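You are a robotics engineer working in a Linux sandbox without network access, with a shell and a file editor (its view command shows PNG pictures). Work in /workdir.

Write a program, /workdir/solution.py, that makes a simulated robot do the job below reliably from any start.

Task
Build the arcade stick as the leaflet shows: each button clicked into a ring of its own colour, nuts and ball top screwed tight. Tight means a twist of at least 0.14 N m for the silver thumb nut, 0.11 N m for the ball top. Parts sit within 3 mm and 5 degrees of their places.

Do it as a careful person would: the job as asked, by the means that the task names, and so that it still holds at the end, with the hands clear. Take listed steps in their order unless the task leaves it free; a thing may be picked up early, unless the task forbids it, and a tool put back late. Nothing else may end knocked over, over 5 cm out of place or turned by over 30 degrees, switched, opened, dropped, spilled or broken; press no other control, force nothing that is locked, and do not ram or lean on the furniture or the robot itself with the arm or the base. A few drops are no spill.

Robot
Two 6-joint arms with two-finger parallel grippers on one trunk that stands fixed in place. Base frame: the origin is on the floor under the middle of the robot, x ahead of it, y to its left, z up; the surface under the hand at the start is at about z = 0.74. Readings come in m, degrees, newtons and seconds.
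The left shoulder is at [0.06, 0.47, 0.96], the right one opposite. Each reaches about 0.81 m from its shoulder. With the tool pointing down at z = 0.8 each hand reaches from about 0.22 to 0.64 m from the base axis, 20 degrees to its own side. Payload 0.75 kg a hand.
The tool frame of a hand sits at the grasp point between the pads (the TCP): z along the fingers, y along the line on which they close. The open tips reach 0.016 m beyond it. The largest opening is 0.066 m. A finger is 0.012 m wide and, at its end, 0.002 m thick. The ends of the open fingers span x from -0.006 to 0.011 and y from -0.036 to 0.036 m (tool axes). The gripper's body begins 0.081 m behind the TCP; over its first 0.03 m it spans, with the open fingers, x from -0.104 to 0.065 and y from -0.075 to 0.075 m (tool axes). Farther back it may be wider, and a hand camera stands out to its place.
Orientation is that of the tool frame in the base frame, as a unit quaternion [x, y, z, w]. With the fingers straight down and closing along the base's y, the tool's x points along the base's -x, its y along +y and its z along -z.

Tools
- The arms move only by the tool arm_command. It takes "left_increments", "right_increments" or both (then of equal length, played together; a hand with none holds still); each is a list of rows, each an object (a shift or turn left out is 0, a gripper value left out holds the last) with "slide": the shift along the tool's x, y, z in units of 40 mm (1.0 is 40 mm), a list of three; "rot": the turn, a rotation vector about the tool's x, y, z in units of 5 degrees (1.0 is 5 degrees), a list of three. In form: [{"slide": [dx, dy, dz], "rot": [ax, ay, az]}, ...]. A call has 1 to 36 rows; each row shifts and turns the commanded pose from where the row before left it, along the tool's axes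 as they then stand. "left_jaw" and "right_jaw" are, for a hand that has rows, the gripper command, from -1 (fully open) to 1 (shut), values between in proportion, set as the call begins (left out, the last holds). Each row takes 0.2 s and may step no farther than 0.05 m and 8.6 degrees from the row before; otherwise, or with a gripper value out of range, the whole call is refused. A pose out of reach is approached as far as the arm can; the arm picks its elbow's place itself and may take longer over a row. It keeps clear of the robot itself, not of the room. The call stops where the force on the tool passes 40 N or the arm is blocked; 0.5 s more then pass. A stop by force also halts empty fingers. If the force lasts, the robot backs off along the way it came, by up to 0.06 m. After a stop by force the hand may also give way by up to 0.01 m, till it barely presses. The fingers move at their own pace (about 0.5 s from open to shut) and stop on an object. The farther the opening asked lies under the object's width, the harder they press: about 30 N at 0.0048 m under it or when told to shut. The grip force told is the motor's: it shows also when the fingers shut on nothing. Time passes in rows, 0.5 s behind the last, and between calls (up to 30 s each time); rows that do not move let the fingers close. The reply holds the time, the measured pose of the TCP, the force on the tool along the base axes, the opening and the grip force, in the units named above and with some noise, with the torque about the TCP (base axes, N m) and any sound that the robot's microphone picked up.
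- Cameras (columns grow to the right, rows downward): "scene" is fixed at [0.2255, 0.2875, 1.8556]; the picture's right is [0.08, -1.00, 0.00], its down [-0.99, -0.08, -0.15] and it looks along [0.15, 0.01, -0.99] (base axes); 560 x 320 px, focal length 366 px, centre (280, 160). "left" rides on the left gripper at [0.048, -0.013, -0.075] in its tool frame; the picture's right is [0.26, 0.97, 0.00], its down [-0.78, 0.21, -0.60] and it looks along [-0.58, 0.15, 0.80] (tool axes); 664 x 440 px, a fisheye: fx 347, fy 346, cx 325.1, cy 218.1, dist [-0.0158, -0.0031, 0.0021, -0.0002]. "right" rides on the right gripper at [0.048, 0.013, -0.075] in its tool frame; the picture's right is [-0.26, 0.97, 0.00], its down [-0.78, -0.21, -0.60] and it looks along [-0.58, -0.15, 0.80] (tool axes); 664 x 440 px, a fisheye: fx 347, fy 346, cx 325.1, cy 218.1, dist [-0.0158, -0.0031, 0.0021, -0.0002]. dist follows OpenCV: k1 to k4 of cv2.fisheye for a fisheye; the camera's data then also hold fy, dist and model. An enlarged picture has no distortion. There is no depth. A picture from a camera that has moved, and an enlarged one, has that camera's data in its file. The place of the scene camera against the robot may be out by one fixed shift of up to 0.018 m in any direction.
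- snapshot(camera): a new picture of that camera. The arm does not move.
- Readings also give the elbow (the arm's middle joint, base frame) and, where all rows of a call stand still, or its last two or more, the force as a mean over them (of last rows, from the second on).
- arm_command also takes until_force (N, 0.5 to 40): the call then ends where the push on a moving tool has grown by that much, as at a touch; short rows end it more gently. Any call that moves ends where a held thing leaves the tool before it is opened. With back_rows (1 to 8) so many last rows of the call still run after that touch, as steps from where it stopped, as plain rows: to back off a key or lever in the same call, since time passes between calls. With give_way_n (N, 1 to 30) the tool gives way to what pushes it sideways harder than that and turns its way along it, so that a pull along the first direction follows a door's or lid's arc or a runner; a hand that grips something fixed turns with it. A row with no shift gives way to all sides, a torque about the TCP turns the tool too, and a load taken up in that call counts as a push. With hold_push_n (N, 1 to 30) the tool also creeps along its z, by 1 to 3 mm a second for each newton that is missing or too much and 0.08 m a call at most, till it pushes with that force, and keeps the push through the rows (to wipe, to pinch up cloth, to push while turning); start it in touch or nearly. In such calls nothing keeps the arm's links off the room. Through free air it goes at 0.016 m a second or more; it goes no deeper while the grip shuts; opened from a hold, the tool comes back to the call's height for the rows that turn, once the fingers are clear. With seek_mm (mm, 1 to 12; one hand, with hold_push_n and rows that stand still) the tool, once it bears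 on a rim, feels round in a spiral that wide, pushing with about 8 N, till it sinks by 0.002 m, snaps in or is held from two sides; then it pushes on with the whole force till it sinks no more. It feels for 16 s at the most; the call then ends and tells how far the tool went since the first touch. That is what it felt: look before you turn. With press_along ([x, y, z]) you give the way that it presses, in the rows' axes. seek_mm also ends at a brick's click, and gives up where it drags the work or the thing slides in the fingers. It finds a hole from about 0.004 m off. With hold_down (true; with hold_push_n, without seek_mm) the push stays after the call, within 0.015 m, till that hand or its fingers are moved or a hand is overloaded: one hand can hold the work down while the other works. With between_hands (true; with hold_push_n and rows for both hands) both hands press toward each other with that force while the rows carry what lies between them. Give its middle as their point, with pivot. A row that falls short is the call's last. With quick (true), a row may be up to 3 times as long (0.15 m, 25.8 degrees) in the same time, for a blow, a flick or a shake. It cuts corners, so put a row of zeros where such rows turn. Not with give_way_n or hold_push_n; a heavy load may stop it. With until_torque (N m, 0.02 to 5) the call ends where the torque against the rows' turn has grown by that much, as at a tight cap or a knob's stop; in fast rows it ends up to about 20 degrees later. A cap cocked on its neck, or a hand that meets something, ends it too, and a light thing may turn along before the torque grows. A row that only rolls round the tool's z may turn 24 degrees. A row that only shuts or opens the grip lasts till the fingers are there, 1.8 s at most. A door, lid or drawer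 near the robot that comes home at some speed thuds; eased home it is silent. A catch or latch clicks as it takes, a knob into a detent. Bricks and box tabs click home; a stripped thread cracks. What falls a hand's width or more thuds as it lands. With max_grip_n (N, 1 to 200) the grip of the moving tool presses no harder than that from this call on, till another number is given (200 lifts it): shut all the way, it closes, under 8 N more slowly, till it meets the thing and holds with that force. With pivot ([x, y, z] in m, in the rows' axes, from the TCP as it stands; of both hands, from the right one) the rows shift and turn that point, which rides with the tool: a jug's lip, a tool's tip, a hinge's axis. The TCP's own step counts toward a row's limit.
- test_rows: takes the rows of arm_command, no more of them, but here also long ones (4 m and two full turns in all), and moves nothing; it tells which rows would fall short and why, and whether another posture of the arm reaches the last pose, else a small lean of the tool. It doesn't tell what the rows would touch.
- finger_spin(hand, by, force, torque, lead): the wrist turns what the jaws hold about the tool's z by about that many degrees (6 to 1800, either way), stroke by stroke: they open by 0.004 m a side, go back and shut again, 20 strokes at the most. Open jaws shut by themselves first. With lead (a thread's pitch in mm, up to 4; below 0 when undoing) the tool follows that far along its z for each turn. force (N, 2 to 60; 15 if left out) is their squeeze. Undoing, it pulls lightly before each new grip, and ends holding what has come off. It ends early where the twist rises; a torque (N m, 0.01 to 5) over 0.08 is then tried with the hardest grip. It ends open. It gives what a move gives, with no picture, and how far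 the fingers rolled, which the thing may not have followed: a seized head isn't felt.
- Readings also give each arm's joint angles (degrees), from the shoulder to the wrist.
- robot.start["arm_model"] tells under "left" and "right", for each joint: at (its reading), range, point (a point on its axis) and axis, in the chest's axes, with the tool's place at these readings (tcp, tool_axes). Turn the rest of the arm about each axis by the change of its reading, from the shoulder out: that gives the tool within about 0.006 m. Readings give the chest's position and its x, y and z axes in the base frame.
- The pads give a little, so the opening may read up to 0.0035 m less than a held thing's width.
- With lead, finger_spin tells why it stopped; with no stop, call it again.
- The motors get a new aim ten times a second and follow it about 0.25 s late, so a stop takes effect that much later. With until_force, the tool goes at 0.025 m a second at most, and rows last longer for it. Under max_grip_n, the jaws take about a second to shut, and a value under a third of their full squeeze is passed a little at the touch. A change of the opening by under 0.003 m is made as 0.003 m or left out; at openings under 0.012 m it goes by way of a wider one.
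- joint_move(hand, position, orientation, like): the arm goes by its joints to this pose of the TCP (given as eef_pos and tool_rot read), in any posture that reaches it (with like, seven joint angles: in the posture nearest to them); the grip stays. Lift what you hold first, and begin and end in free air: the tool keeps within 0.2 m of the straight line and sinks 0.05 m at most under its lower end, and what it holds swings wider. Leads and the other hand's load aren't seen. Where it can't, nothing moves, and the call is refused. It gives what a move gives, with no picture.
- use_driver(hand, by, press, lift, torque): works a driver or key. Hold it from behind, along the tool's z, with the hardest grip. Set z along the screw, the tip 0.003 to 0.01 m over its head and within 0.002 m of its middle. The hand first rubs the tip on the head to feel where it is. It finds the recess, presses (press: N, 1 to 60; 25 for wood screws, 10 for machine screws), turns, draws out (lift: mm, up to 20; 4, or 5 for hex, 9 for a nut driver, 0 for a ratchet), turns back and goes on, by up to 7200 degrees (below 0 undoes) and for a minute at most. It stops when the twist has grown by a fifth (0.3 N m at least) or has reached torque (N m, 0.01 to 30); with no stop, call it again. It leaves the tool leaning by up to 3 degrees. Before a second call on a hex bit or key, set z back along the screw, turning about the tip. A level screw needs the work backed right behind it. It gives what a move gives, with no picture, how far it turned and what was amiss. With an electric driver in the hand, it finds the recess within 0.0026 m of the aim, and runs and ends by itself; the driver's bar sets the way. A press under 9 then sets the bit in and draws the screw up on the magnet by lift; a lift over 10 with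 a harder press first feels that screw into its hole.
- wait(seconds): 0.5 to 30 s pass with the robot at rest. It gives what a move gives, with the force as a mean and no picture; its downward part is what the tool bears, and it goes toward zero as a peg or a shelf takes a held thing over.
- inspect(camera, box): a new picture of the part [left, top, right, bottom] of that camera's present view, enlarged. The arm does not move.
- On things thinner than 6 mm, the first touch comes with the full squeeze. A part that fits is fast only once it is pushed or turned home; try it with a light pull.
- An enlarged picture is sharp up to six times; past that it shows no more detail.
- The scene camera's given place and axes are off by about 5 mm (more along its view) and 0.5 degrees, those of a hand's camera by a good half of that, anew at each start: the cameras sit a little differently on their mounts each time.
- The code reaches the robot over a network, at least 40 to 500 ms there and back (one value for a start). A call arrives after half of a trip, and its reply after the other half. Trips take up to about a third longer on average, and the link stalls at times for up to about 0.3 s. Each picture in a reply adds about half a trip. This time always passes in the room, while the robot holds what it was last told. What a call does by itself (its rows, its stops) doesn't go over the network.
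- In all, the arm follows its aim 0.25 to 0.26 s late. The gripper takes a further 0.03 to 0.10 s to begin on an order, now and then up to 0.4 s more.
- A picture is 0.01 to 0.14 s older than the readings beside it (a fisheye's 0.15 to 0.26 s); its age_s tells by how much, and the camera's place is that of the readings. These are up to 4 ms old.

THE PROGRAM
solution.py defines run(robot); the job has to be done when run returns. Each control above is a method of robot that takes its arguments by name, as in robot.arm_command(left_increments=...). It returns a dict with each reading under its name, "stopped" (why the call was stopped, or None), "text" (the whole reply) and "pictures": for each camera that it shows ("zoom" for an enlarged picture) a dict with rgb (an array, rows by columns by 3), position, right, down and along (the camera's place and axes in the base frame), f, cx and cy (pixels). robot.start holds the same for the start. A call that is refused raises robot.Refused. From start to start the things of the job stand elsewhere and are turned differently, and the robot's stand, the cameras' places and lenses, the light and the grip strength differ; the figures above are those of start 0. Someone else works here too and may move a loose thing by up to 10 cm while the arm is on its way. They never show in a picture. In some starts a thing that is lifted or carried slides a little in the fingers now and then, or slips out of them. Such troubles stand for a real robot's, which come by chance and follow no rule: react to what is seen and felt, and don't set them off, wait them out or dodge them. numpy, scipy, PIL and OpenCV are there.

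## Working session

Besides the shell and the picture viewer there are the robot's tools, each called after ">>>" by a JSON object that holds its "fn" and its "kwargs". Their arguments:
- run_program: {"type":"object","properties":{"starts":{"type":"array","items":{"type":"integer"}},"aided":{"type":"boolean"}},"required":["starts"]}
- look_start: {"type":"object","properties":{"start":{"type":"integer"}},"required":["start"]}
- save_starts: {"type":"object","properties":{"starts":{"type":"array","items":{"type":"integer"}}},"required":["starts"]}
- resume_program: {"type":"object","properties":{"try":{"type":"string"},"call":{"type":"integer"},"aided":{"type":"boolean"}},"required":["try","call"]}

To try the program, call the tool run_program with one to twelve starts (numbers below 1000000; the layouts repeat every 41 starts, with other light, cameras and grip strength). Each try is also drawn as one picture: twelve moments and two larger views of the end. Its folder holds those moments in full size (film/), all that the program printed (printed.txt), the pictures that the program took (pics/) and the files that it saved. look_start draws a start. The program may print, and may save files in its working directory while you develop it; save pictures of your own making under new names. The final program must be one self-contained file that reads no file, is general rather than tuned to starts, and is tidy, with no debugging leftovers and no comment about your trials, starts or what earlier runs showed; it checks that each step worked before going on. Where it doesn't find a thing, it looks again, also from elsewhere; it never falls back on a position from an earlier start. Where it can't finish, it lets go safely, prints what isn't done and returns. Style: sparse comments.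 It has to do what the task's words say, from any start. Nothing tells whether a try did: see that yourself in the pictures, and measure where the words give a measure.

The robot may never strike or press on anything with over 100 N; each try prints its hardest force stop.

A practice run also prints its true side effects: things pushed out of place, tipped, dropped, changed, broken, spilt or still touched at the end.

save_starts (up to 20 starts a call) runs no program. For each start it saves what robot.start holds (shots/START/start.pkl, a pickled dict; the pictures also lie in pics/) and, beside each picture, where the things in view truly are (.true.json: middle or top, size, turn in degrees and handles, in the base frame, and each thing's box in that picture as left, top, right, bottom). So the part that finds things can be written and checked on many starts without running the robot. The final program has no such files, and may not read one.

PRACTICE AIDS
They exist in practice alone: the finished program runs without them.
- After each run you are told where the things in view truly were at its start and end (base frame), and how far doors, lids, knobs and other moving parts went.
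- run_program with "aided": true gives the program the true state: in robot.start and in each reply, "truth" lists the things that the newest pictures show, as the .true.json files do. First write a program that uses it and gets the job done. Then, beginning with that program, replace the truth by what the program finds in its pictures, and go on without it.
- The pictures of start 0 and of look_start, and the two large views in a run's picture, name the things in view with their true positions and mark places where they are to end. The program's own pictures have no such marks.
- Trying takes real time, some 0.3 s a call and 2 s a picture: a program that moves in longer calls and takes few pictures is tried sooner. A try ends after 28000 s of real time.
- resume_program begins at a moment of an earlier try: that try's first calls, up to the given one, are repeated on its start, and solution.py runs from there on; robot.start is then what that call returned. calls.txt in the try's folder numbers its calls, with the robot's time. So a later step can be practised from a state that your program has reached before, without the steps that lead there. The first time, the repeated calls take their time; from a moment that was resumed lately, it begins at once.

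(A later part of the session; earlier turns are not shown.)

```bash
cd /workdir && cat src/c_models.py src/d_kin.py
```

```text
# ---------------------------------------------------------------- the hand and the parts (mm)

FINGER_TIP = [(8.6, 0, 16), (-1.35, 0, 16), (8.6, 2, 16), (-1.35, 2, 16)]
FINGER_WAIST = [(15.8, 3.6, -20), (-14.2, 3.6, -20), (15.8, 17.8, -20), (-14.2, 17.8, -20)]
FINGER_BASE = [(x, y, z) for x, z in ((16, -20), (-15, -20), (28, -33), (32, -45), (30, -81), (-30, -81))
               for y in (4 - z / 20, 28)]


def fingers(width, grow=0.0):
    """The two fingers at an opening, in the tool's axes."""
    shape = Shape(pitch=1.0, skin=0.15 - grow)
    for side in (-1, 1):
        def at(points):
            return (np.array(points, float) + (0, width / MM / 2, 0)) * (1, side, 1)
        shape.solids += [Hull(at(FINGER_TIP + FINGER_WAIST)), Hull(at(FINGER_BASE))]
        near, far, outer, far_base, outer_base = at(FINGER_TIP[:3] + [(-21.3, 5.56, -40), FINGER_WAIST[2]])
        shape.line(near, far, (0, -side, 0), -1).line(far, far_base, (0, -side, 0), -1)
        shape.line(outer, outer_base, (1, 0, 1), -1)
    return shape


@functools.lru_cache(maxsize=64)
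def hand_points(width):
    """Points all over the fingers and the near side of the hand, in the tool's axes."""
    parts = [grid(range(-104, 66, 12), range(-75, 76, 15), [-81]), grid(range(42, 91, 12), range(-36, 37, 12), [-58]),
             grid([-140, 90], range(-40, 41, 20), [-150])]
    for z in (16, 12, 8, 3, -3, -10, -17, -25, -33, -42, -52, -65):
        back, front, inner, outer = (np.interp(-z, (-16, 20, 45, 81), values) for values in (
            (-1.4, -14.2, -23, -30), (8.6, 15.8, 32, 32), (0, 3.6, 6, 8), (2, 17.8, 28, 42)))
        across = np.linspace(inner, outer, 3) + width / MM / 2
        parts.append(grid(np.linspace(back, front, 5), np.r_[across, -across], [z]))
    return np.vstack(parts) * MM


RIM, FLOOR, PANEL_TOP = 50, 4, 54
STUDS = [(-66, 116), (66, 116), (-66, -116), (66, -116)]
SHAFT, WEIGHT_SEAT, BOARD_SEAT = (0, 78), (-33, -40), (34, -40)
RINGS = [(15, 16), (-27, 16), (25, -22), (-17, -22), (25, -60), (-17, -60), (19, -98), (-23, -98)]


def rib(shape, a, b, inward, top, thickness, bevel):
    """A white rib on the case's floor, from the line a-b of its inner face."""
    a, b, inward = (np.array([*v, 0.0]) for v in (a, b, inward))
    profile = [inward * u + UP * z for u, z in
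               ((0, top - bevel), (-thickness, top), (-bevel, top), (0, FLOOR), (-thickness, FLOOR))]
    shape.solids.append(Hull([end + corner for end in (a, b) for corner in profile]))
    shape.line(a + profile[0], b + profile[0], inward, 1).line(a + profile[1], b + profile[1], -inward, 1)


def case_shape():
    shape = Shape(pitch=2.5).rect((-80, 80), (-130, 130), RIM).rect((-77, 77), (-127, 127), RIM)
    (px, py), (wx, wy), (bx, by) = SHAFT, WEIGHT_SEAT, BOARD_SEAT
    for s in (-1, 1):
        shape.block((s * 80, s * 77), (-130, 130), (0, RIM)).block((-80, 80), (s * 130, s * 127), (0, RIM))
        rib(shape, (px + s * 26.4, py - 26.4), (px + s * 26.4, py + 26.4), (-s, 0), 16, 4.2, 2.1)
        rib(shape, (px - 26.4, py + s * 26.4), (px + 26.4, py + s * 26.4), (0, -s), 16, 4.2, 2.1)
        rib(shape, (wx - 17.6, wy + s * 55.6), (wx + 17.6, wy + s * 55.6), (0, -s), 9.8, 3.2, 1.6)
        rib(shape, (bx + s * 12, by - 20), (bx + s * 12, by + 20), (-s, 0), 7.7, 3, 0)
        shape.circle(5, 7.7, (bx, by + s * 33), 1)
        for t in (-1, 1):
            rib(shape, (wx + s * 17.6, wy + t * 20), (wx + s * 17.6, wy + t * 55.6), (-s, 0), 9.8, 3.2, 1.6)
            shape.line((s * 80, t * 130, 2), (s * 80, t * 130, RIM))
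    for at in STUDS:
        shape.cylinder(3, (RIM, 65), at, rims=())
        shape.solids.append(Hull([(*(r[:2] * 7 + at), z) for r in ring(8) for z in (FLOOR, RIM)]))
    return shape


def panel_shape(bottom=0):
    top, outline = bottom + 4, ((-80, 80), (-130, 130))
    shape = Shape(pitch=2.5).rect(*outline, top, 1).rect(*outline, bottom)
    for at in RINGS:
        shape.circle(18.5, top, at, -1).circle(15.8, top, at, 1)
    for at in STUDS:
        shape.circle(3.3, top, at, -1)
    return shape.circle(10, top, SHAFT, -1).block(*outline, (bottom, top))


def board_shape():
    shape = Shape(1).box((-40, 40), (-19, 19), (0, 1.6)).box((-22, 22), (-7, 7), (1.6, 14.6))
    return shape.rect((-19, 19), (-3, 3), 14.6, -1).circle(2.7, 1.6, (-33, 0)).circle(2.7, 1.6, (33, 0))


def lever_shape():
    shape = Shape(1).box((-26, 26), (-26, 26), (0, 32)).cylinder(11, (32, 42))
    return shape.cylinder(4.5, (42, 85), rims=(1,)).cylinder(3, (85, 93), rims=())


def button_shape():
    shape = Shape(0.8).cylinder(14.6, (2.7, 20.3), rims=(0,)).cylinder(16.5, (20.3, 23.2), rounded=True)
    shape.solids.append(Hull(np.vstack([ring(12) * 11, ring(12) * 8 + 29.5 * UP])))
    return shape.cylinder(12.1, (23.2, 28.6), rims=(1,), rounded=True)


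class Grasp:
    """The tool's frame T in a part's axes, from where the pads touch, how far the tips go past that and the width
    between them (mm), the way the fingers close, and the tool's pitch about that line and slant to it (degrees)."""

    def __init__(self, touch, depth, width, pitch, slant=0, heading=0.0, off_axis=2.5):
        self.width, self.pad = width * MM, np.array([off_axis, 0, 16 - depth]) * MM
        self.touch = np.array(touch) * MM + UP * self.width * abs(np.sin(slant * DEG)) / 4
        R = rot_z(heading * DEG) @ rot([slant * DEG, 0, 0]) @ rot_y(pitch * DEG) @ DOWN
        self.T, self.slanted = frame(self.touch - R @ self.pad, R), slant != 0


def grasps(touch, depth, width, pitches=range(-50, 51, 10), slants=(0,), **options):
    return [Grasp(touch, depth, width, pitch, slant, **options) for pitch in pitches for slant in slants]


class Kind:
    """A sort of part: its colours (None for grey), its grasps, makeshift ones that only serve to move it, in how many
    turns it looks alike, and the tilts in degrees at which it may have come to rest."""

    def __init__(self, name, shape, proper, makeshift=(), colours=(None,), turns=24, tilts=(), mass=0.0):
        self.name, self.shape, self.grasps, self.makeshift = name, shape, proper, list(makeshift)
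        self.colours, self.tilts, self.mass, self.round = colours, tilts, mass, turns > 4
        self.turns = np.array([frame(R=rot_z(2 * np.pi * k / turns)) for k in range(turns)])
        self.corners = np.vstack([solid.corners for solid in shape.solids])
        self.radius, self.height = np.hypot(*self.corners.T[:2]).max(), self.corners[:, 2].max()
        self.girth = self.corners[:, :2].max(0).min()
        self.reach = 0.0 if self.round else 0.7 * self.radius

    def resting(self, spot, R):
        """Its pose when it is turned by R and lies on a spot."""
        middle = R @ UP * min(self.height / 2, 0.016)
        return frame(spot - [*middle[:2], (self.corners @ R[2]).min()], R)


CASE, LID = case_shape(), panel_shape(RIM)
CASE_BLOCK = Shape().block((-82, 82), (-132, 132), (0, PANEL_TOP))
ASLANT, ALL_ROUND, STEEP = (-30, -15, 0, 15, 30), range(-135, 136, 15), range(-30, 31, 5)
PANEL = Kind("panel", panel_shape(), grasps((-1, -3, 2), 8, 22, heading=-40.1), turns=1, mass=0.2)
BOARD = Kind("board", board_shape(), grasps((0, 0, 10), 4.5, 14),
             grasps((0, 0, 10), 4.5, 14, ASLANT, (-32, -24, -16, -8, 8, 16, 24, 32)), ["green"], 2, [13])
WEIGHT = Kind("weight", Shape(1.5).box((-55, 55), (-17, 17), (0, 16)), grasps((0, 0, 10), 4, 34),
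              grasps((0, 0, 10), 4, 34, ASLANT, (-19, -13, -7, 7, 13, 19)), turns=2, tilts=[8], mass=0.47)
LEVER = Kind("lever unit", lever_shape(), grasps((0, 0, 23), 6, 52),
             grasps((0, 0, 25), 5, 52, ASLANT, (-8, 8)) + grasps((0, 0, 18), 8, 52, ALL_ROUND),
             turns=4, tilts=[10, 90], mass=0.1)
NUT = Kind("nut", Shape(0.6).cylinder(7.6, (0, 4), rims=(0,)).cylinder(10.6, (4, 14)).circle(3.8, 14, polarity=-1),
           grasps((0, 0, 9), 5, 21.2, STEEP, off_axis=0), grasps((0, 0, 9), 4, 21.2, ALL_ROUND),
           tilts=[20, 50, 70, 90, 130, 180])
BUTTON = Kind("button", button_shape(), grasps((0, 0, 21.7), 6, 33), grasps((0, 0, 21.7), 6, 33, ALL_ROUND),
              ["red", "yellow", "green", "blue"], tilts=[18, 50, 84, 115, 180])
WASHER = Kind("washer", Shape(0.8).cylinder(20, (0, 3)).circle(5.4, 3),
              grasps((0, 0, 1.5), 4.5, 40) + grasps((0, 0, 1.5), 1, 40, (-5, 0, 5)), tilts=[15])
SLEEVE = Kind("sleeve", Shape(0.5).cylinder(7.4, (0, 29)).circle(5.6, 29), grasps((0, 0, 19), 6, 14.8),
              grasps((0, 0, 14.5), 3.5, 14.8, ALL_ROUND), ["orange"], tilts=[70, 90])
BALL = Kind("ball top", Shape(0.8).ball(17.5, 16), grasps((0, 0, 16), 8, 35, off_axis=1.5), colours=["red"])
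COUNTS = {PANEL: 1, BOARD: 1, WEIGHT: 1, LEVER: 1, NUT: 4, BUTTON: 8, WASHER: 1, SLEEVE: 1, BALL: 1}


# ---------------------------------------------------------------- kinematics

class Chain:
    """The six joints of one arm: shoulder yaw and pitch, elbow, and a spherical wrist."""

    MOVING = [0, 1, 3, 4, 5, 6]

    def __init__(self, start, hand):
        model = start["arm_model"][hand]
        points, moving = np.array(model["point"]), self.MOVING
        self.name = hand
        self.side = np.sign(model["axis"][0][2])
        self.shoulder = points[1] + start["chest position"]
        self.limits = np.array(model["range"])[moving] * DEG
        q = np.array(model["at"])[moving] * DEG
        upper = (rot_z(self.side * q[0]) @ rot_y(q[1])).T @ (points[3] - points[1])
        self.upper = upper * [1, 0, 1]
        self.fore = norm(points[5] - points[3])
        self.hand = norm(model["tcp"] - points[5])

    def links(self, q):
        """The tool's frame, and a point on and the direction of each joint's axis."""
        s = self.side
        R1 = rot_z(s * q[0])
        elbow = self.shoulder + R1 @ rot_y(q[1]) @ self.upper
        R3 = R1 @ rot_y(q[1] + q[2])
        wrist = elbow + self.fore * R3[:, 2]
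        R5 = R3 @ rot_z(s * q[3]) @ rot_y(q[4])
        points = np.array([self.shoulder, self.shoulder, elbow, wrist, wrist, wrist])
        axes = np.array([s * UP, R1[:, 1], R1[:, 1], s * R3[:, 2], R5[:, 1], s * R5[:, 2]])
        return frame(wrist + self.hand * R5[:, 2], R5 @ rot_z(s * q[5])), points, axes

    def forward(self, q):
        return self.links(q)[0]

    def jacobian(self, q, point):
        _, points, axes = self.links(q)
        return np.vstack([np.cross(axes, point - points).T, axes.T])

    def read(self, reply):
        """The joint angles that best agree with both the angles and the pose in a reply."""
        q, T = np.array(reply[self.name + "_joint angles"])[self.MOVING] * DEG, tool_frame(reply, self.name)
        J = self.jacobian(q, T[:3, 3])
        weighted = J.T / np.repeat([0.1 * MM, 0.06 * DEG], 3) ** 2
        return q + np.linalg.solve(weighted @ J + np.eye(6) / (0.035 * DEG) ** 2, weighted @ gap(T, self.forward(q)))

    def gravity(self, q, load=0.0):
        """Rough torques that the links' weight and a load in kg put on the joints."""
        T, points, axes = self.links(q)
        middles = np.array([points[1] + points[2], points[2] + points[3], points[3] + T[:3, 3], 2 * T[:3, 3]]) / 2
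        masses = np.array([0.8, 0.9, 0.9, load]) * (np.arange(4) >= np.array([0, 0, 1, 1, 2, 2])[:, None])
        moments = masses @ middles - masses.sum(1)[:, None] * points
        return 9.81 * (axes[:, 1] * moments[:, 0] - axes[:, 0] * moments[:, 1])

    def inverse(self, T, spare=0.0):
        """Elbow-up joint angles for a pose; None where less than `spare` of the reach would be left."""
        d = T[:3, 3] - self.hand * T[:3, 2] - self.shoulder
        a, b, c = norm(self.upper), self.fore, norm(d)
        if spare and not 0.1 < c < a + b - spare:
            return None
        c = min(c, a + b - 1e-6)
        bend = np.arctan2(self.upper[0], self.upper[2])
        yaw = np.arctan2(d[1], d[0])
        pitch = np.arctan2(np.hypot(d[0], d[1]), d[2]) - np.arccos((a * a + c * c - b * b) / (2 * a * c)) - bend
        elbow = np.arccos((c * c - a * a - b * b) / (2 * a * b)) + bend
        W = (rot_z(yaw) @ rot_y(pitch + elbow)).T @ T[:3, :3]
        q = np.array([self.side * yaw, pitch, elbow, self.side * np.arctan2(W[1, 2], W[0, 2]),
                      np.arccos(np.clip(W[2, 2], -1, 1)), self.side * np.arctan2(W[2, 1], -W[2, 0])])
        return q

    def between(self, q0, q1, shares):
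        """Joint angles along a way that keeps the tool's height and its distance from the shoulder even."""
        ends = []
        for q in (q0, q1):
            T = self.forward(q)
            d = T[:3, 3] - self.shoulder
            azimuth = np.arctan2(d[1], d[0])
            ends.append(np.r_[azimuth, np.hypot(d[0], d[1]), d[2], rot_z(-azimuth) @ T[:3, 2], q[5]])
        way = []
        for share in shares:
            azimuth, radius, height, *axis, roll = ends[0] + share * (ends[1] - ends[0])
            R = rot_z(azimuth)
            T = frame(self.shoulder + R @ [radius, 0, height], R @ swing(-UP, unit(axis)) @ DOWN)
            way.append(np.r_[self.inverse(T)[:5], roll])
        return way

    def allows(self, q, spare):
        margin = 2 * DEG + spare * 3
        return bool(np.all((q > self.limits[:, 0] + margin) & (q < self.limits[:, 1] - margin)))


class Landmark:
    """A thing at rest whose place T is estimated along with the arms' errors."""

    def __init__(self, T, covariance):
        self.T, self.prior, self.stiffness = T, T, np.linalg.inv(covariance)


class Geometry:
    """Where an arm's tool and camera truly are for given joint readings."""

    SPREAD = np.r_[3 * MM, 3 * MM, 3 * MM, np.array([0.5, 0.5, 0.1]) * DEG,
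                   np.array([2, 1.5, 1.5, 4, 2, 2]) * DEG,
                   np.array([0.001, 0.08, 0.1, 0.4, 0.3, 0.001]) * DEG,
                   4 * MM, 4 * MM, 4 * MM, np.full(3, 0.3 * DEG)]

    def __init__(self, chain, mount):
        self.chain, self.given_mount = chain, mount
        self.set(np.zeros(24))

    def set(self, errors):
        self.errors = errors
        self.base = nudged(frame(self.chain.shoulder), errors[:6]) @ frame(-self.chain.shoulder)
        self.mount = nudged(self.given_mount, errors[18:])

    def true_joints(self, q, load):
        return q + self.errors[6:12] + self.errors[12:18] * self.chain.gravity(q, load)

    def tool(self, q, load=0.0):
        return self.base @ self.chain.forward(self.true_joints(q, load))

    def joints(self, T, load=0.0, spare=0.002):
        """The readings at which the tool is truly at T, or None."""
        q = self.chain.inverse(inv(self.base) @ T, spare)
        if q is not None:
            q = 2 * q - self.true_joints(q - self.errors[6:12], load) - self.errors[6:12]
            return q if self.chain.allows(q, spare) else None

    def slopes(self, q, load, point):
        """How a place that is seen at a point shifts and turns with each error."""
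        T, points, axes = self.chain.links(self.true_joints(q, load))

        def turns(directions, origins):
            return np.vstack([np.cross(directions, point - origins).T, directions.T])

        joints, shifts = turns(axes, points), np.eye(6)[:, :3]
        return np.hstack([shifts, turns(np.eye(3), points[0]), joints, joints * self.chain.gravity(q, load),
                          shifts @ T[:3, :3], turns(T[:3, :3].T, apply(T, self.mount[:3, 3]))])


class Calibration:
    """Least squares over all sightings for both arms' errors and the landmarks' places."""

    FLOOR = spread(*[0.25 * MM] * 3, *[0.08 * DEG] * 3)

    def __init__(self, geometries):
        self.geometries, self.landmarks, self.sightings = list(geometries), [], []
        self.covariance = np.diag(np.tile(Geometry.SPREAD, 2) ** 2)

    def add(self, geometry, view, fit, landmark=None):
        """Takes in a fit of a landmark or, without one, of the hand's own fingers."""
        floor = self.FLOOR * (1.0 if landmark else 0.1)
        information = fit.information @ np.linalg.inv(np.eye(6) + floor @ fit.information)
        self.sightings.append((geometry, view.posture, inv(view.T) @ fit.T, information, landmark))
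        if landmark and landmark not in self.landmarks:
            self.landmarks.append(landmark)
        for doubt in (0.0, 0.02, 0.05) if len(self.sightings) < 25 else (0.02,):
            self.improve(doubt)

    def columns(self, geometry, landmark=None):
        own = 24 * self.geometries.index(geometry) + np.arange(24)
        return np.r_[own, 48 + 6 * self.landmarks.index(landmark) + np.arange(6)] if landmark else own

    def improve(self, doubt):
        A = block_diag(*[np.diag(Geometry.SPREAD ** -2.0)] * 2, *[mark.stiffness for mark in self.landmarks])
        b = -A @ np.concatenate([g.errors for g in self.geometries] + [gap(m.T, m.prior) for m in self.landmarks])
        for geometry, posture, seen, information, landmark in self.sightings:
            tool = geometry.tool(*posture)
            apparent = tool @ geometry.mount @ seen
            miss, J = gap(apparent, landmark.T if landmark else tool), geometry.slopes(*posture, apparent[:3, 3])
            J = np.hstack([J, -np.eye(6)]) if landmark else J * (np.arange(24) >= 18)
            weighted = J.T @ information / (1 + doubt * miss @ information @ miss)
            columns = self.columns(geometry, landmark)
            A[np.ix_(columns, columns)] += weighted @ J
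            b[columns] -= weighted @ miss
        self.covariance = np.linalg.inv(A)
        step = self.covariance @ b
        for k, geometry in enumerate(self.geometries):
            geometry.set(geometry.errors + step[24 * k:24 * k + 24])
        for landmark, change in zip(self.landmarks, step[48:].reshape(-1, 6)):
            landmark.T = nudged(landmark.T, change)

    def doubt(self, geometry, posture, point, landmark=None):
        """The covariance of where something at a point will seem to be in that hand's picture."""
        J = geometry.slopes(*posture, point)
        landmark = landmark if landmark in self.landmarks else None
        J, columns = np.hstack([J, -np.eye(6)]) if landmark else J, self.columns(geometry, landmark)
        return J @ self.covariance[np.ix_(columns, columns)] @ J.T + 4 * self.FLOOR
```

```bash
cd /workdir && cat src/e_arm.py src/f_bench.py
```

```text
# ---------------------------------------------------------------- the arms

_, SHOULDER, ELBOW, _, BEND, ROLL = np.eye(6)
WRIST = np.array([0, 0, 0, 1, 1, 1])


class Trouble(Exception):
    """A step that did not work out."""


class Arm:
    """Moves one arm in true coordinates, making up for the droop and the friction of its joints."""

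    DROOP = np.array([0, 0.17, 0.13, 0.1, 0.3, 0]) * DEG
    FRICTION = np.array([0.1, 0.06, 0.3, 0.11, 0.1, 0.12]) * DEG
    LOAD_FRICTION = np.array([0, 0.08, 0, 0, 0, 0]) * DEG
    OPEN = 0.066

    def __init__(self, robot, hand):
        self.robot, self.hand = robot, hand
        self.chain = Chain(robot.start, hand)
        self.lens = robot.start["pictures"][hand]
        self.geometry = Geometry(self.chain, inv(tool_frame(robot.start, hand)) @ camera_frame(self.lens))
        self.parked = False
        self.held = self.grasp = self.grip = self.pressed = None
        self.slack, self.borne, self.heard, self.mat_tints = np.zeros(6), 0.0, "", []
        self.note(robot.start)

    def note(self, reply):
        self.reply, self.stopped = reply, reply.get("stopped")
        self.q = self.chain.read(reply)
        self.width = reply[self.hand + "_gripper_width"]
        self.lift = reply[self.hand + "_wrist_force"][2]
        self.twist = -float(tool_frame(reply, self.hand)[:3, 2] @ reply[self.hand + "_ft_torque"])
        self.heard += reply.get("heard") or ""

    @property
    def load(self):
        return self.held.kind.mass if self.held else 0.0

    @property
    def T(self):
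        return self.geometry.tool(self.q, self.load)

    @property
    def aim(self):
        return self.q if self.pressed is None else self.pressed

    def strain(self, q, load):
        """By how many N m the shoulder's load is above what it lifts with ease."""
        return self.chain.gravity(q, load)[1] - 11.0

    def body(self, opening=0.0):
        """Points on the hand and on what it holds, in the tool's axes."""
        points = hand_points(max(self.width, opening))
        return np.vstack([points, apply(self.grip, self.held.kind.shape.samples[:, :3])]) if self.held else points

    def joints(self, T):
        q = self.geometry.joints(T, self.load)
        if q is None:
            raise Trouble("a pose is out of reach")
        return q

    def spare_reach(self, T):
        wrist = T[..., :3, 3] - self.chain.hand * T[..., :3, 2]
        span = norm(self.chain.upper) + self.chain.fore
        return span - np.linalg.norm(wrist - apply(self.geometry.base, self.chain.shoulder), axis=-1)

    def within_reach(self, T):
        """T, drawn toward the shoulder as far as it has to be."""
        inward = unit((self.chain.shoulder - T[:3, 3]) * [1, 1, 0])
        return frame(T[:3, 3] + 1.3 * max(0.0, 0.004 - self.spare_reach(T)) * inward, T[:3, :3])

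    def motors(self, q, load):
        return q - self.DROOP * self.chain.gravity(q, load)

    def play(self, q):
        return self.FRICTION + self.LOAD_FRICTION * np.abs(self.chain.gravity(q, self.load))

    def lose_track(self):
        self.slack, self.pressed, self.borne = np.zeros(6), None, self.load

    def send(self, rows, opening=None, **options):
        if opening is not None:
            options[self.hand + "_jaw"] = float(np.clip(1 - 2 * opening / self.OPEN, -1, 1))
        for first in range(0, len(rows), 36):
            self.note(self.robot.arm_command(**{self.hand + "_increments": rows[first:first + 36]}, **options))
            if self.stopped:
                self.lose_track()
                return False
        return True

    def follow(self, way, rest=0, push=None, ease=False, **options):
        """Sends a row for each of the joint readings on the way; False if the call was stopped.

        With a `push` in newtons the way's end stays the aim, reached or not, and the hand bears down that much
        more. With `ease` the joints end in the middle of their play."""
        motors = self.motors(self.aim, self.borne)
        rows, aim = [], self.chain.forward(motors + self.play(motors) * self.slack)
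        limit = 2.9 if options.get("quick") else 0.97
        loads = np.linspace(self.borne, self.load - (push or 0) / 9.81, len(way) + 1)[1:]
        for q, load in zip(way, loads if push else np.full(len(way), self.load)):
            motors, before = self.motors(q, load), motors
            self.slack = np.clip(self.slack + (motors - before) / (0.03 * DEG), -1, 1) * (not ease)
            step = gap(self.chain.forward(motors + self.play(motors) * self.slack), aim)
            parts = int(max(norm(step[:3]) / 0.05, norm(step[3:]) / (8.6 * DEG)) / limit) + 1
            for _ in range(parts):
                R, aim = aim[:3, :3], nudged(aim, step / parts)
                rows.append({"slide": (step[:3] @ R / parts / 0.04).tolist(),
                             "rot": (step[3:] @ R / parts / (5 * DEG)).tolist()})
        self.pressed, self.borne, self.parked = None if push is None else way[-1], loads[-1], False
        return self.send(rows + [{"slide": [0, 0, 0]}] * rest, **options)

    def way(self, poses, stride=0.02, turn=8 * DEG, q=None):
        """Joint readings from here through the poses, with a soft start and a halt at each."""
        way, q = [], self.q if q is None else q
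        for T in poses:
            goal = self.joints(T)
            step = gap(self.chain.forward(goal), self.chain.forward(q))
            size = max(norm(step[:3]) / stride, norm(step[3:]) / turn, abs(goal[5] - q[5]) / turn)
            shares = np.r_[0.4, np.ones(int(size)), 0.4].cumsum() if size > 0.4 else np.ones(1)
            way += self.chain.between(q, goal, shares / shares[-1])[:-1] + [goal] * (1 + (size > 1))
            q = goal
        return way

    def go(self, *poses, stride=0.02, **options):
        if not self.follow(self.way(poses, stride), **options):
            raise Trouble(f"the {self.hand} arm was stopped: {self.stopped}")

    def glide(self, q, rows, **options):
        return self.follow(list(np.linspace(self.aim, q, rows + 1)[1:]), **options)

    def set_fingers(self, opening, **options):
        self.send([{"slide": [0, 0, 0]}] * 3, opening, **options)

    def slopes(self, point):
        """How a point on the tool shifts and how the tool turns about the vertical with each joint."""
        return self.chain.jacobian(self.geometry.true_joints(self.q, self.load), point)[[0, 1, 2, 5]]

    def fine_step(self, point, miss):
        """The change of the shoulder's pitch and of the wrist that makes up for a small miss."""
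        step, joints = np.zeros(6), [1, 3, 4, 5]
        step[joints] = np.linalg.solve(self.slopes(point)[:, joints], miss[[0, 1, 2, 5]])
        return step * (np.abs(step) > 0.08 * DEG)

    def settle(self, T, ride, across, along, radius=0.0):
        """Brings a frame that rides with the tool to T; the last bit is left to the joints that stick least."""
        for _ in range(6):
            now = self.T @ ride
            miss = gap(T, now)
            if abs(miss[2]) > 0.008 or norm(miss[:2]) > 0.004 or norm(miss[3:5]) * max(radius, 0.07) > 0.002:
                self.go(T @ inv(ride), stride=0.012)
            elif abs(miss[2]) > along:
                self.follow([self.q + self.fine_step(now[:3, 3], miss)])
            elif norm(miss[:2]) + abs(miss[5]) * radius > across:
                self.follow([self.q + 0.85 * self.fine_step(now[:3, 3], miss * [1, 1, 0, 0, 0, 1]) * WRIST])
            else:
                return True
        return False

    def line_up(self, T, ride, across, radius):
        """Sets the wrist so that the shoulder alone can lower a frame to T; by how much it will miss."""
        for left in range(4, -1, -1):
            now = self.T @ ride
            miss, drop = gap(T, now), self.slopes(now[:3, 3])[:, 1]
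            rest = miss[[0, 1, 2, 5]] - drop * miss[2] / drop[2]
            if not left or norm(rest[:2]) + abs(rest[3]) * radius < across:
                return -rest[:2]
            self.follow([self.q + 0.85 * self.fine_step(now[:3, 3], miss) * WRIST])

    def shoulder_step(self, height):
        return SHOULDER * height / self.slopes(self.T[:3, 3])[2, 1]

    def dip(self, depth):
        """Lowers the aim by the shoulder alone."""
        return self.glide(self.aim + self.shoulder_step(-depth), 2, push=0)

    def rise(self, height):
        """Stops pressing and lifts the tool by the shoulder alone."""
        return self.follow([np.where(SHOULDER, self.q, self.aim) + self.shoulder_step(height)])

    @property
    def roll(self):
        """The last joint's angle, clockwise as seen from the wrist."""
        return self.chain.side * self.aim[5]

    def stance(self, point, spare):
        """The most upright way in which the tool gets to a point."""
        outward = point - self.chain.shoulder
        for lean in np.arange(0, 50, 1.5) * DEG:
            R = rot_z(np.arctan2(outward[1], outward[0])) @ rot_y(-lean) @ DOWN
            if self.spare_reach(backed(frame(point, R), 0.01)) > spare:
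                break
        return R

    def turn(self, angle, **options):
        """Rolls the hand by its last joint alone."""
        goal = self.aim + ROLL * self.chain.side * angle
        return self.glide(goal, int(abs(angle) / (22 * DEG)) + 1, quick=True, **options)

    def press(self, T, push, stride=0.004):
        """Goes to T or as near as it can get, and bears down."""
        way = self.way([T], stride, q=self.pressed)
        return self.follow(way + way[-1:] * int(1 + push / 8), 1, push)

    def relax(self):
        self.follow([self.q], ease=True)

    def picture(self, point=None, size=0.0):
        """A view from the hand's camera: all of it, or an enlarged square round a point."""
        camera = self.T @ self.geometry.mount
        if point is None:
            reply = self.robot.snapshot(camera=self.hand)
        else:
            reply = self.robot.inspect(camera=self.hand, box=View(self.lens, camera).box_round(point, size))
        self.heard += reply.get("heard") or ""
        view = View(reply["pictures"][self.hand if point is None else "zoom"], camera)
        view.posture = self.q, self.load
        return view

    def tints(self, rgb):
        """Tints in this hand's pictures, against the mat's."""
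        return tint(rgb) - np.median(self.mat_tints, 0)


# ---------------------------------------------------------------- the bench

class Part:
    """A part as last seen; once it is built in, `seat` is its place in the case's axes."""

    def __init__(self, kind, T, colour=None):
        self.kind, self.T, self.colour, self.seat = kind, T, colour, None

    @property
    def middle(self):
        return apply(self.T, self.kind.height / 2 * UP)


class Terrain:
    """Heights over the bench, with every solid grown sideways by a margin."""

    CELL, CORNER, SIZE = 0.002, np.array([-0.2, -1.1]), (650, 1100)

    def __init__(self, solids, ground, margin):
        heights = np.full(self.SIZE, ground, np.float32)
        for corners in sorted(solids, key=lambda corners: corners[:, 2].max()):
            outline = cv2.convexHull(self.cells(corners)[:, ::-1].copy())
            cv2.fillConvexPoly(heights, outline, max(ground, float(corners[:, 2].max())))
        span = 2 * round(margin / self.CELL) + 1
        self.heights = cv2.dilate(heights, cv2.getStructuringElement(cv2.MORPH_ELLIPSE, (span, span)))

    @classmethod
    def cells(cls, points):
        return np.round((points[..., :2] - cls.CORNER) / cls.CELL).astype(np.int32)

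    @classmethod
    def index(cls, points):
        return tuple(np.moveaxis(np.clip(cls.cells(points), 0, np.array(cls.SIZE) - 1), -1, 0))

    def clearance(self, points):
        return float((points[:, 2] - self.heights[self.index(points)]).min())


class Bench:
    """Both arms, their calibration, the things around them, and safe ways between those."""

    TABLE, MAT = 0.745, 0.008
    TRUNK = grid((-0.2, 0.152), (-0.55, 0.55), [1.2])
    # The side wall, the back wall and the leaflet's stand, in the case's axes.
    KEEP_OUT = [grid((-1, 1), (0.625, 1.5), [1]), grid((0.59, 1), (-1.5, 1.5), [1])] + [
        grid((0.23 + 0.6 * z, 0.6), (-0.3, 0.14), [z + 0.025]) for z in np.arange(0, 0.3, 0.025)]

    def __init__(self, robot):
        self.robot = robot
        self.arms = [Arm(robot, hand) for hand in HANDS]
        self.calibration = Calibration(arm.geometry for arm in self.arms)
        self.case = self.site = None
        self.parts = []

    @property
    def ground(self):
        return self.case.T[2, 3] - 0.002 if self.case else self.TABLE

    def things(self, without=None):
        held = [arm.held for arm in self.arms]
        things = [(part.kind.shape, part.T) for part in self.parts if part is not without and part not in held]
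        return things + ([(CASE, self.case.T)] if self.case and without is not self.case else [])

    def terrain(self, margin, without=None, ground=None):
        solids = [apply(T, solid.corners) for shape, T in self.things(without) for solid in shape.solids]
        solids += [apply(self.site, corners) for corners in self.KEEP_OUT] if self.case else []
        return Terrain(solids + [self.TRUNK], ground or self.ground, margin)

    def travel(self, arm, T, opening=None, headroom=0.012):
        """Up as far as needed, across, and down to T."""
        for other in self.arms:
            if other is not arm and not other.parked and T is not None:
                self.travel(other, None)
        home = frame([0.275, arm.chain.shoulder[1] * (0.95 if arm.hand == "left" else 0.8), 1.0], DOWN)
        goal, start = home if T is None else T, arm.T
        body, terrain = arm.body(opening or 0), self.terrain(headroom)
        if norm(gap(goal, start)[:2]) > 0.03:
            terrain.heights = np.maximum(terrain.heights, self.ground + 0.033)
        floor = min(start[2, 3], goal[2, 3]) if self.case else 1.0
        for via, height in itertools.product(([], [home]), floor + np.arange(0, 0.3, 0.012)):
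            poses = [arm.within_reach(lifted(P, max(0.0, height - P[2, 3]))) for P in (start, *via, goal)]
            if any(arm.geometry.joints(P) is None for P in poses[1:]):
                continue
            if arm.geometry.joints(poses[0]) is None:
                poses = poses[1:]
            across = arm.way(poses[1:], 0.012, 6 * DEG, arm.joints(poses[0])) or [arm.joints(poses[0])]
            if all(terrain.clearance(apply(arm.geometry.tool(q), body)) > headroom for q in across):
                break
        else:
            raise Trouble("no free way")
        ends = [P for P, near in ((poses[0], start), (poses[-1], goal)) if norm(gap(P, near)) > 0.001]
        poses = [P for P in poses if any(P is end for end in ends) or not (P is poses[0] or P is poses[-1])] + [goal]
        heavy = arm.load > 0.15
        stride, turn = (0.02, 8 * DEG) if heavy else (0.03, 14 * DEG) if arm.held else (0.05, 18 * DEG)
        if not arm.follow(arm.way(poses, stride, turn), 1, opening=opening, quick=not heavy):
            raise Trouble(f"the {arm.hand} arm was stopped on its way: {arm.stopped}")
        arm.parked = T is None

    def viewpoints(self, arm, point, distance):
        """Poses from which the camera sees a point between the fingers, with the sight line's lean and the joints."""
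        sight = DOWN @ unit([-0.45, -0.12 * arm.chain.side, 0.88])
        terrain, body = self.terrain(0.04), hand_points(arm.OPEN)[::3]
        outward = unit((point - arm.chain.shoulder) * [1, 1, 0])
        leans = [(0, 0)] + list(itertools.product((15, 30, 45, 60), (0, -45, 45, -100, 100, 180)))
        for (lean, side), turn in itertools.product(np.array(leans) * DEG, np.arange(0, 360, 20) * DEG):
            along = np.sin(lean) * rot_z(side) @ outward - np.cos(lean) * UP
            R = swing(-UP, along) @ rot_z(turn) @ swing(sight, -UP) @ DOWN
            T = frame(point - along * distance / np.cos(lean) ** 0.7 - R @ arm.geometry.mount[:3, 3], R)
            if R[2, 2] < -0.6 and T[0, 3] > 0.22 and arm.chain.side * T[1, 3] < 0.1:
                q = arm.geometry.joints(T, spare=0.015)
                if q is not None and abs(q[3]) < 55 * DEG and terrain.clearance(apply(T, body)) > 0.04:
                    yield T, lean, q

    def look_at(self, arm, point, distance):
        """Takes the camera to a near view of a point from well above."""
        options = list(self.viewpoints(arm, point, distance))
        if options:
            self.travel(arm, min(options, key=lambda o: 4 * o[1] + np.abs(o[2] - arm.q).max())[0], arm.OPEN)
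        return bool(options)

    def nearer_arm(self, point):
        return min(self.arms, key=lambda arm: norm(point - arm.chain.shoulder))

    def cover(self, arm, view, without=None):
        """Brings a view up to date with the calibration and with what may hide a thing in it."""
        tool = arm.geometry.tool(*view.posture)
        view.T, view.blockers = tool @ arm.geometry.mount, [(fingers(arm.width, 0.7), tool)] + self.things(without)
        if arm.held and arm.held is not without:
            view.blockers.append((arm.held.kind.shape, tool @ arm.grip))
        return view

    @staticmethod
    def seek(view, shape, guess, span, turns=(0,), grain=0.002):
        """The best fit of a shape within `span` of a guess."""
        extent = np.abs(shape.samples[:, :2]).max()
        plan = Plan(view, guess[:3, 3] + UP * shape.samples[:, 2].mean(), span + 1.3 * extent, grain)
        poses = [frame(guess[:3, 3], rot_z(turn) @ guess[:3, :3]) for turn in turns]
        doubt = spread(0.02, 0.02, 0.015, 4 * DEG, 4 * DEG, 6 * DEG)
        return best_fit(view, shape, plan.best_places(shape, poses, span) or [guess], doubt, 4 * grain, 0.6, 20)

    def sight(self, arm, view):
        """Fits the case in a view and improves the calibration by it."""
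        self.cover(arm, view, self.case)
        doubt = self.calibration.doubt(arm.geometry, view.posture, self.case.T[:3, 3], self.case)
        span = 3 * np.sqrt(np.trace(doubt[:3, :3])) + 0.2 * np.sqrt(doubt[5, 5])
        if span > 0.015:
            fit = self.seek(view, CASE, self.case.T, min(span + 0.01, 0.08), np.arange(-9, 10, 3) * DEG)
        else:
            fit = best_fit(view, CASE, [self.case.T], 4 * doubt, max(span / 2, 0.002), 0.6)
        trace('sight', arm.hand, 'span %.0f' % (span * 1e3), fit, self.case.T, view, CASE)
        good = fit.score > 0.42 and fit.count > 200
        if good:
            self.calibration.add(arm.geometry, view, fit, self.case)
            self.site = self.case.T
            beside = apply(fit.T, grid((-0.125, -0.11, 0.11), np.linspace(-0.13, 0.13, 9), [0]))
            arm.mat_tints += list(tint(view.sample(view.project(beside[view.sees(beside)]), 2)))
        return good

    def track_case(self, arm, view, T=None, doubt=None, span=0.015):
        """Where a view shows the case, given where it is expected, and the doubt that is left."""
        T = self.case.T if T is None else T
        doubt = spread(1.5 * MM, 1.5 * MM, 1.2 * MM, 0.2 * DEG, 0.2 * DEG, 0.4 * DEG) if doubt is None else doubt
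        panel = next((part for part in self.parts if part.kind is PANEL and part.seat is not None), None)
        shape = LID if panel else CASE
        fit = best_fit(self.cover(arm, view, panel or self.case), shape, [T], doubt, 0.004, 0.55)
        if fit.count > 60 and fit.score < 0.42:
            turns = np.arange(-4, 4.1, 2 * min(1, 0.015 / span)) * DEG * span / 0.015
            fit = max(fit, self.seek(view, shape, T, span, turns), key=lambda fit: fit.score)
        trace('track', arm.hand, '', fit, T, view, shape)
        if fit.count > 150 and fit.score < 0.3:
            raise Trouble("the case is not where it was")
        if fit.count < 60 or fit.score < 0.42:
            return T, doubt
        self.case.T = frame([*fit.T[:2, 3], self.case.T[2, 3]], rot_z(yaw_of(fit.T)))
        for part in self.parts:
            part.T = part.T if part.seat is None else self.case.T @ part.seat
        return fit.T, np.linalg.inv(np.linalg.inv(doubt) + fit.information) + 2 * Calibration.FLOOR

    def sight_fingers(self, arm):
        view = arm.picture()
        fit = fit_shape(view, fingers(arm.width), arm.T, spread(*[4 * MM] * 3, *[0.3 * DEG] * 3), 0.005)
        trace('fingers', arm.hand, '', fit, arm.T)
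        if fit.score > 0.6:
            self.calibration.add(arm.geometry, view, fit)
        return self.cover(arm, view)

    def find_case(self):
        arm = self.arms[0]
        for y, height in ((0.22, 0.42), (0.1, 0.36), (0.33, 0.36), (0.0, 0.42)):
            middle = np.array([0.44, y, self.TABLE])
            self.look_at(arm, middle, height)
            view = self.sight_fingers(arm)
            rough = self.seek(view, CASE, frame(middle), 0.25, np.arange(-12, 13, 4) * DEG, 0.003)
            trace('rough', '', '', rough, frame(middle), view, CASE)
            view = self.cover(arm, arm.picture(rough.T[:3, 3], 0.36))
            fit = self.seek(view, CASE, rough.T, 0.02, np.arange(-4, 5, 2) * DEG)
            trace('case', '', '', fit, frame(middle), view, CASE)
            if fit.score > 0.5 and fit.count > 250:
                level = frame([*fit.T[:2, 3], self.TABLE], rot_z(yaw_of(fit.T)))
                self.case = Landmark(level, spread(0.05, 0.05, 0.01, 0.05 * DEG, 0.05 * DEG, 10 * DEG))
                self.calibration.add(arm.geometry, view, fit, self.case)
                self.site = self.case.T
                return
        raise Trouble("the case was not found")

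    def calibrate(self, arm):
        """Looks at the case from the poses that tell the most about the arm's errors."""
        sighted, tried = 0, []
        for _ in range(14):
            middle = self.case.T[:3, 3] + 0.02 * UP
            options = [o for distance in (0.26, 0.36) for o in self.viewpoints(arm, middle, distance)
                       if all(np.abs(o[2] - q).max() > 12 * DEG for q in tried)]

            def worth(option):
                doubt = self.calibration.doubt(arm.geometry, (option[2], 0.0), middle, self.case)
                news = np.linalg.slogdet(doubt)[1] if sighted else 0.0
                return news - 3 * option[1] - 0.3 * np.abs(option[2] - arm.q).max() + 3 * abs(option[0][1, 0])

            T, _, q = max(options, key=worth)
            tried.append(q)
            self.travel(arm, T, arm.OPEN)
            if sighted < 2:
                self.sight_fingers(arm)
            sighted += self.sight(arm, arm.picture(middle, 0.3))
            if sighted == 7:
                return
        raise Trouble(f"the {arm.hand} arm could not be calibrated")
```

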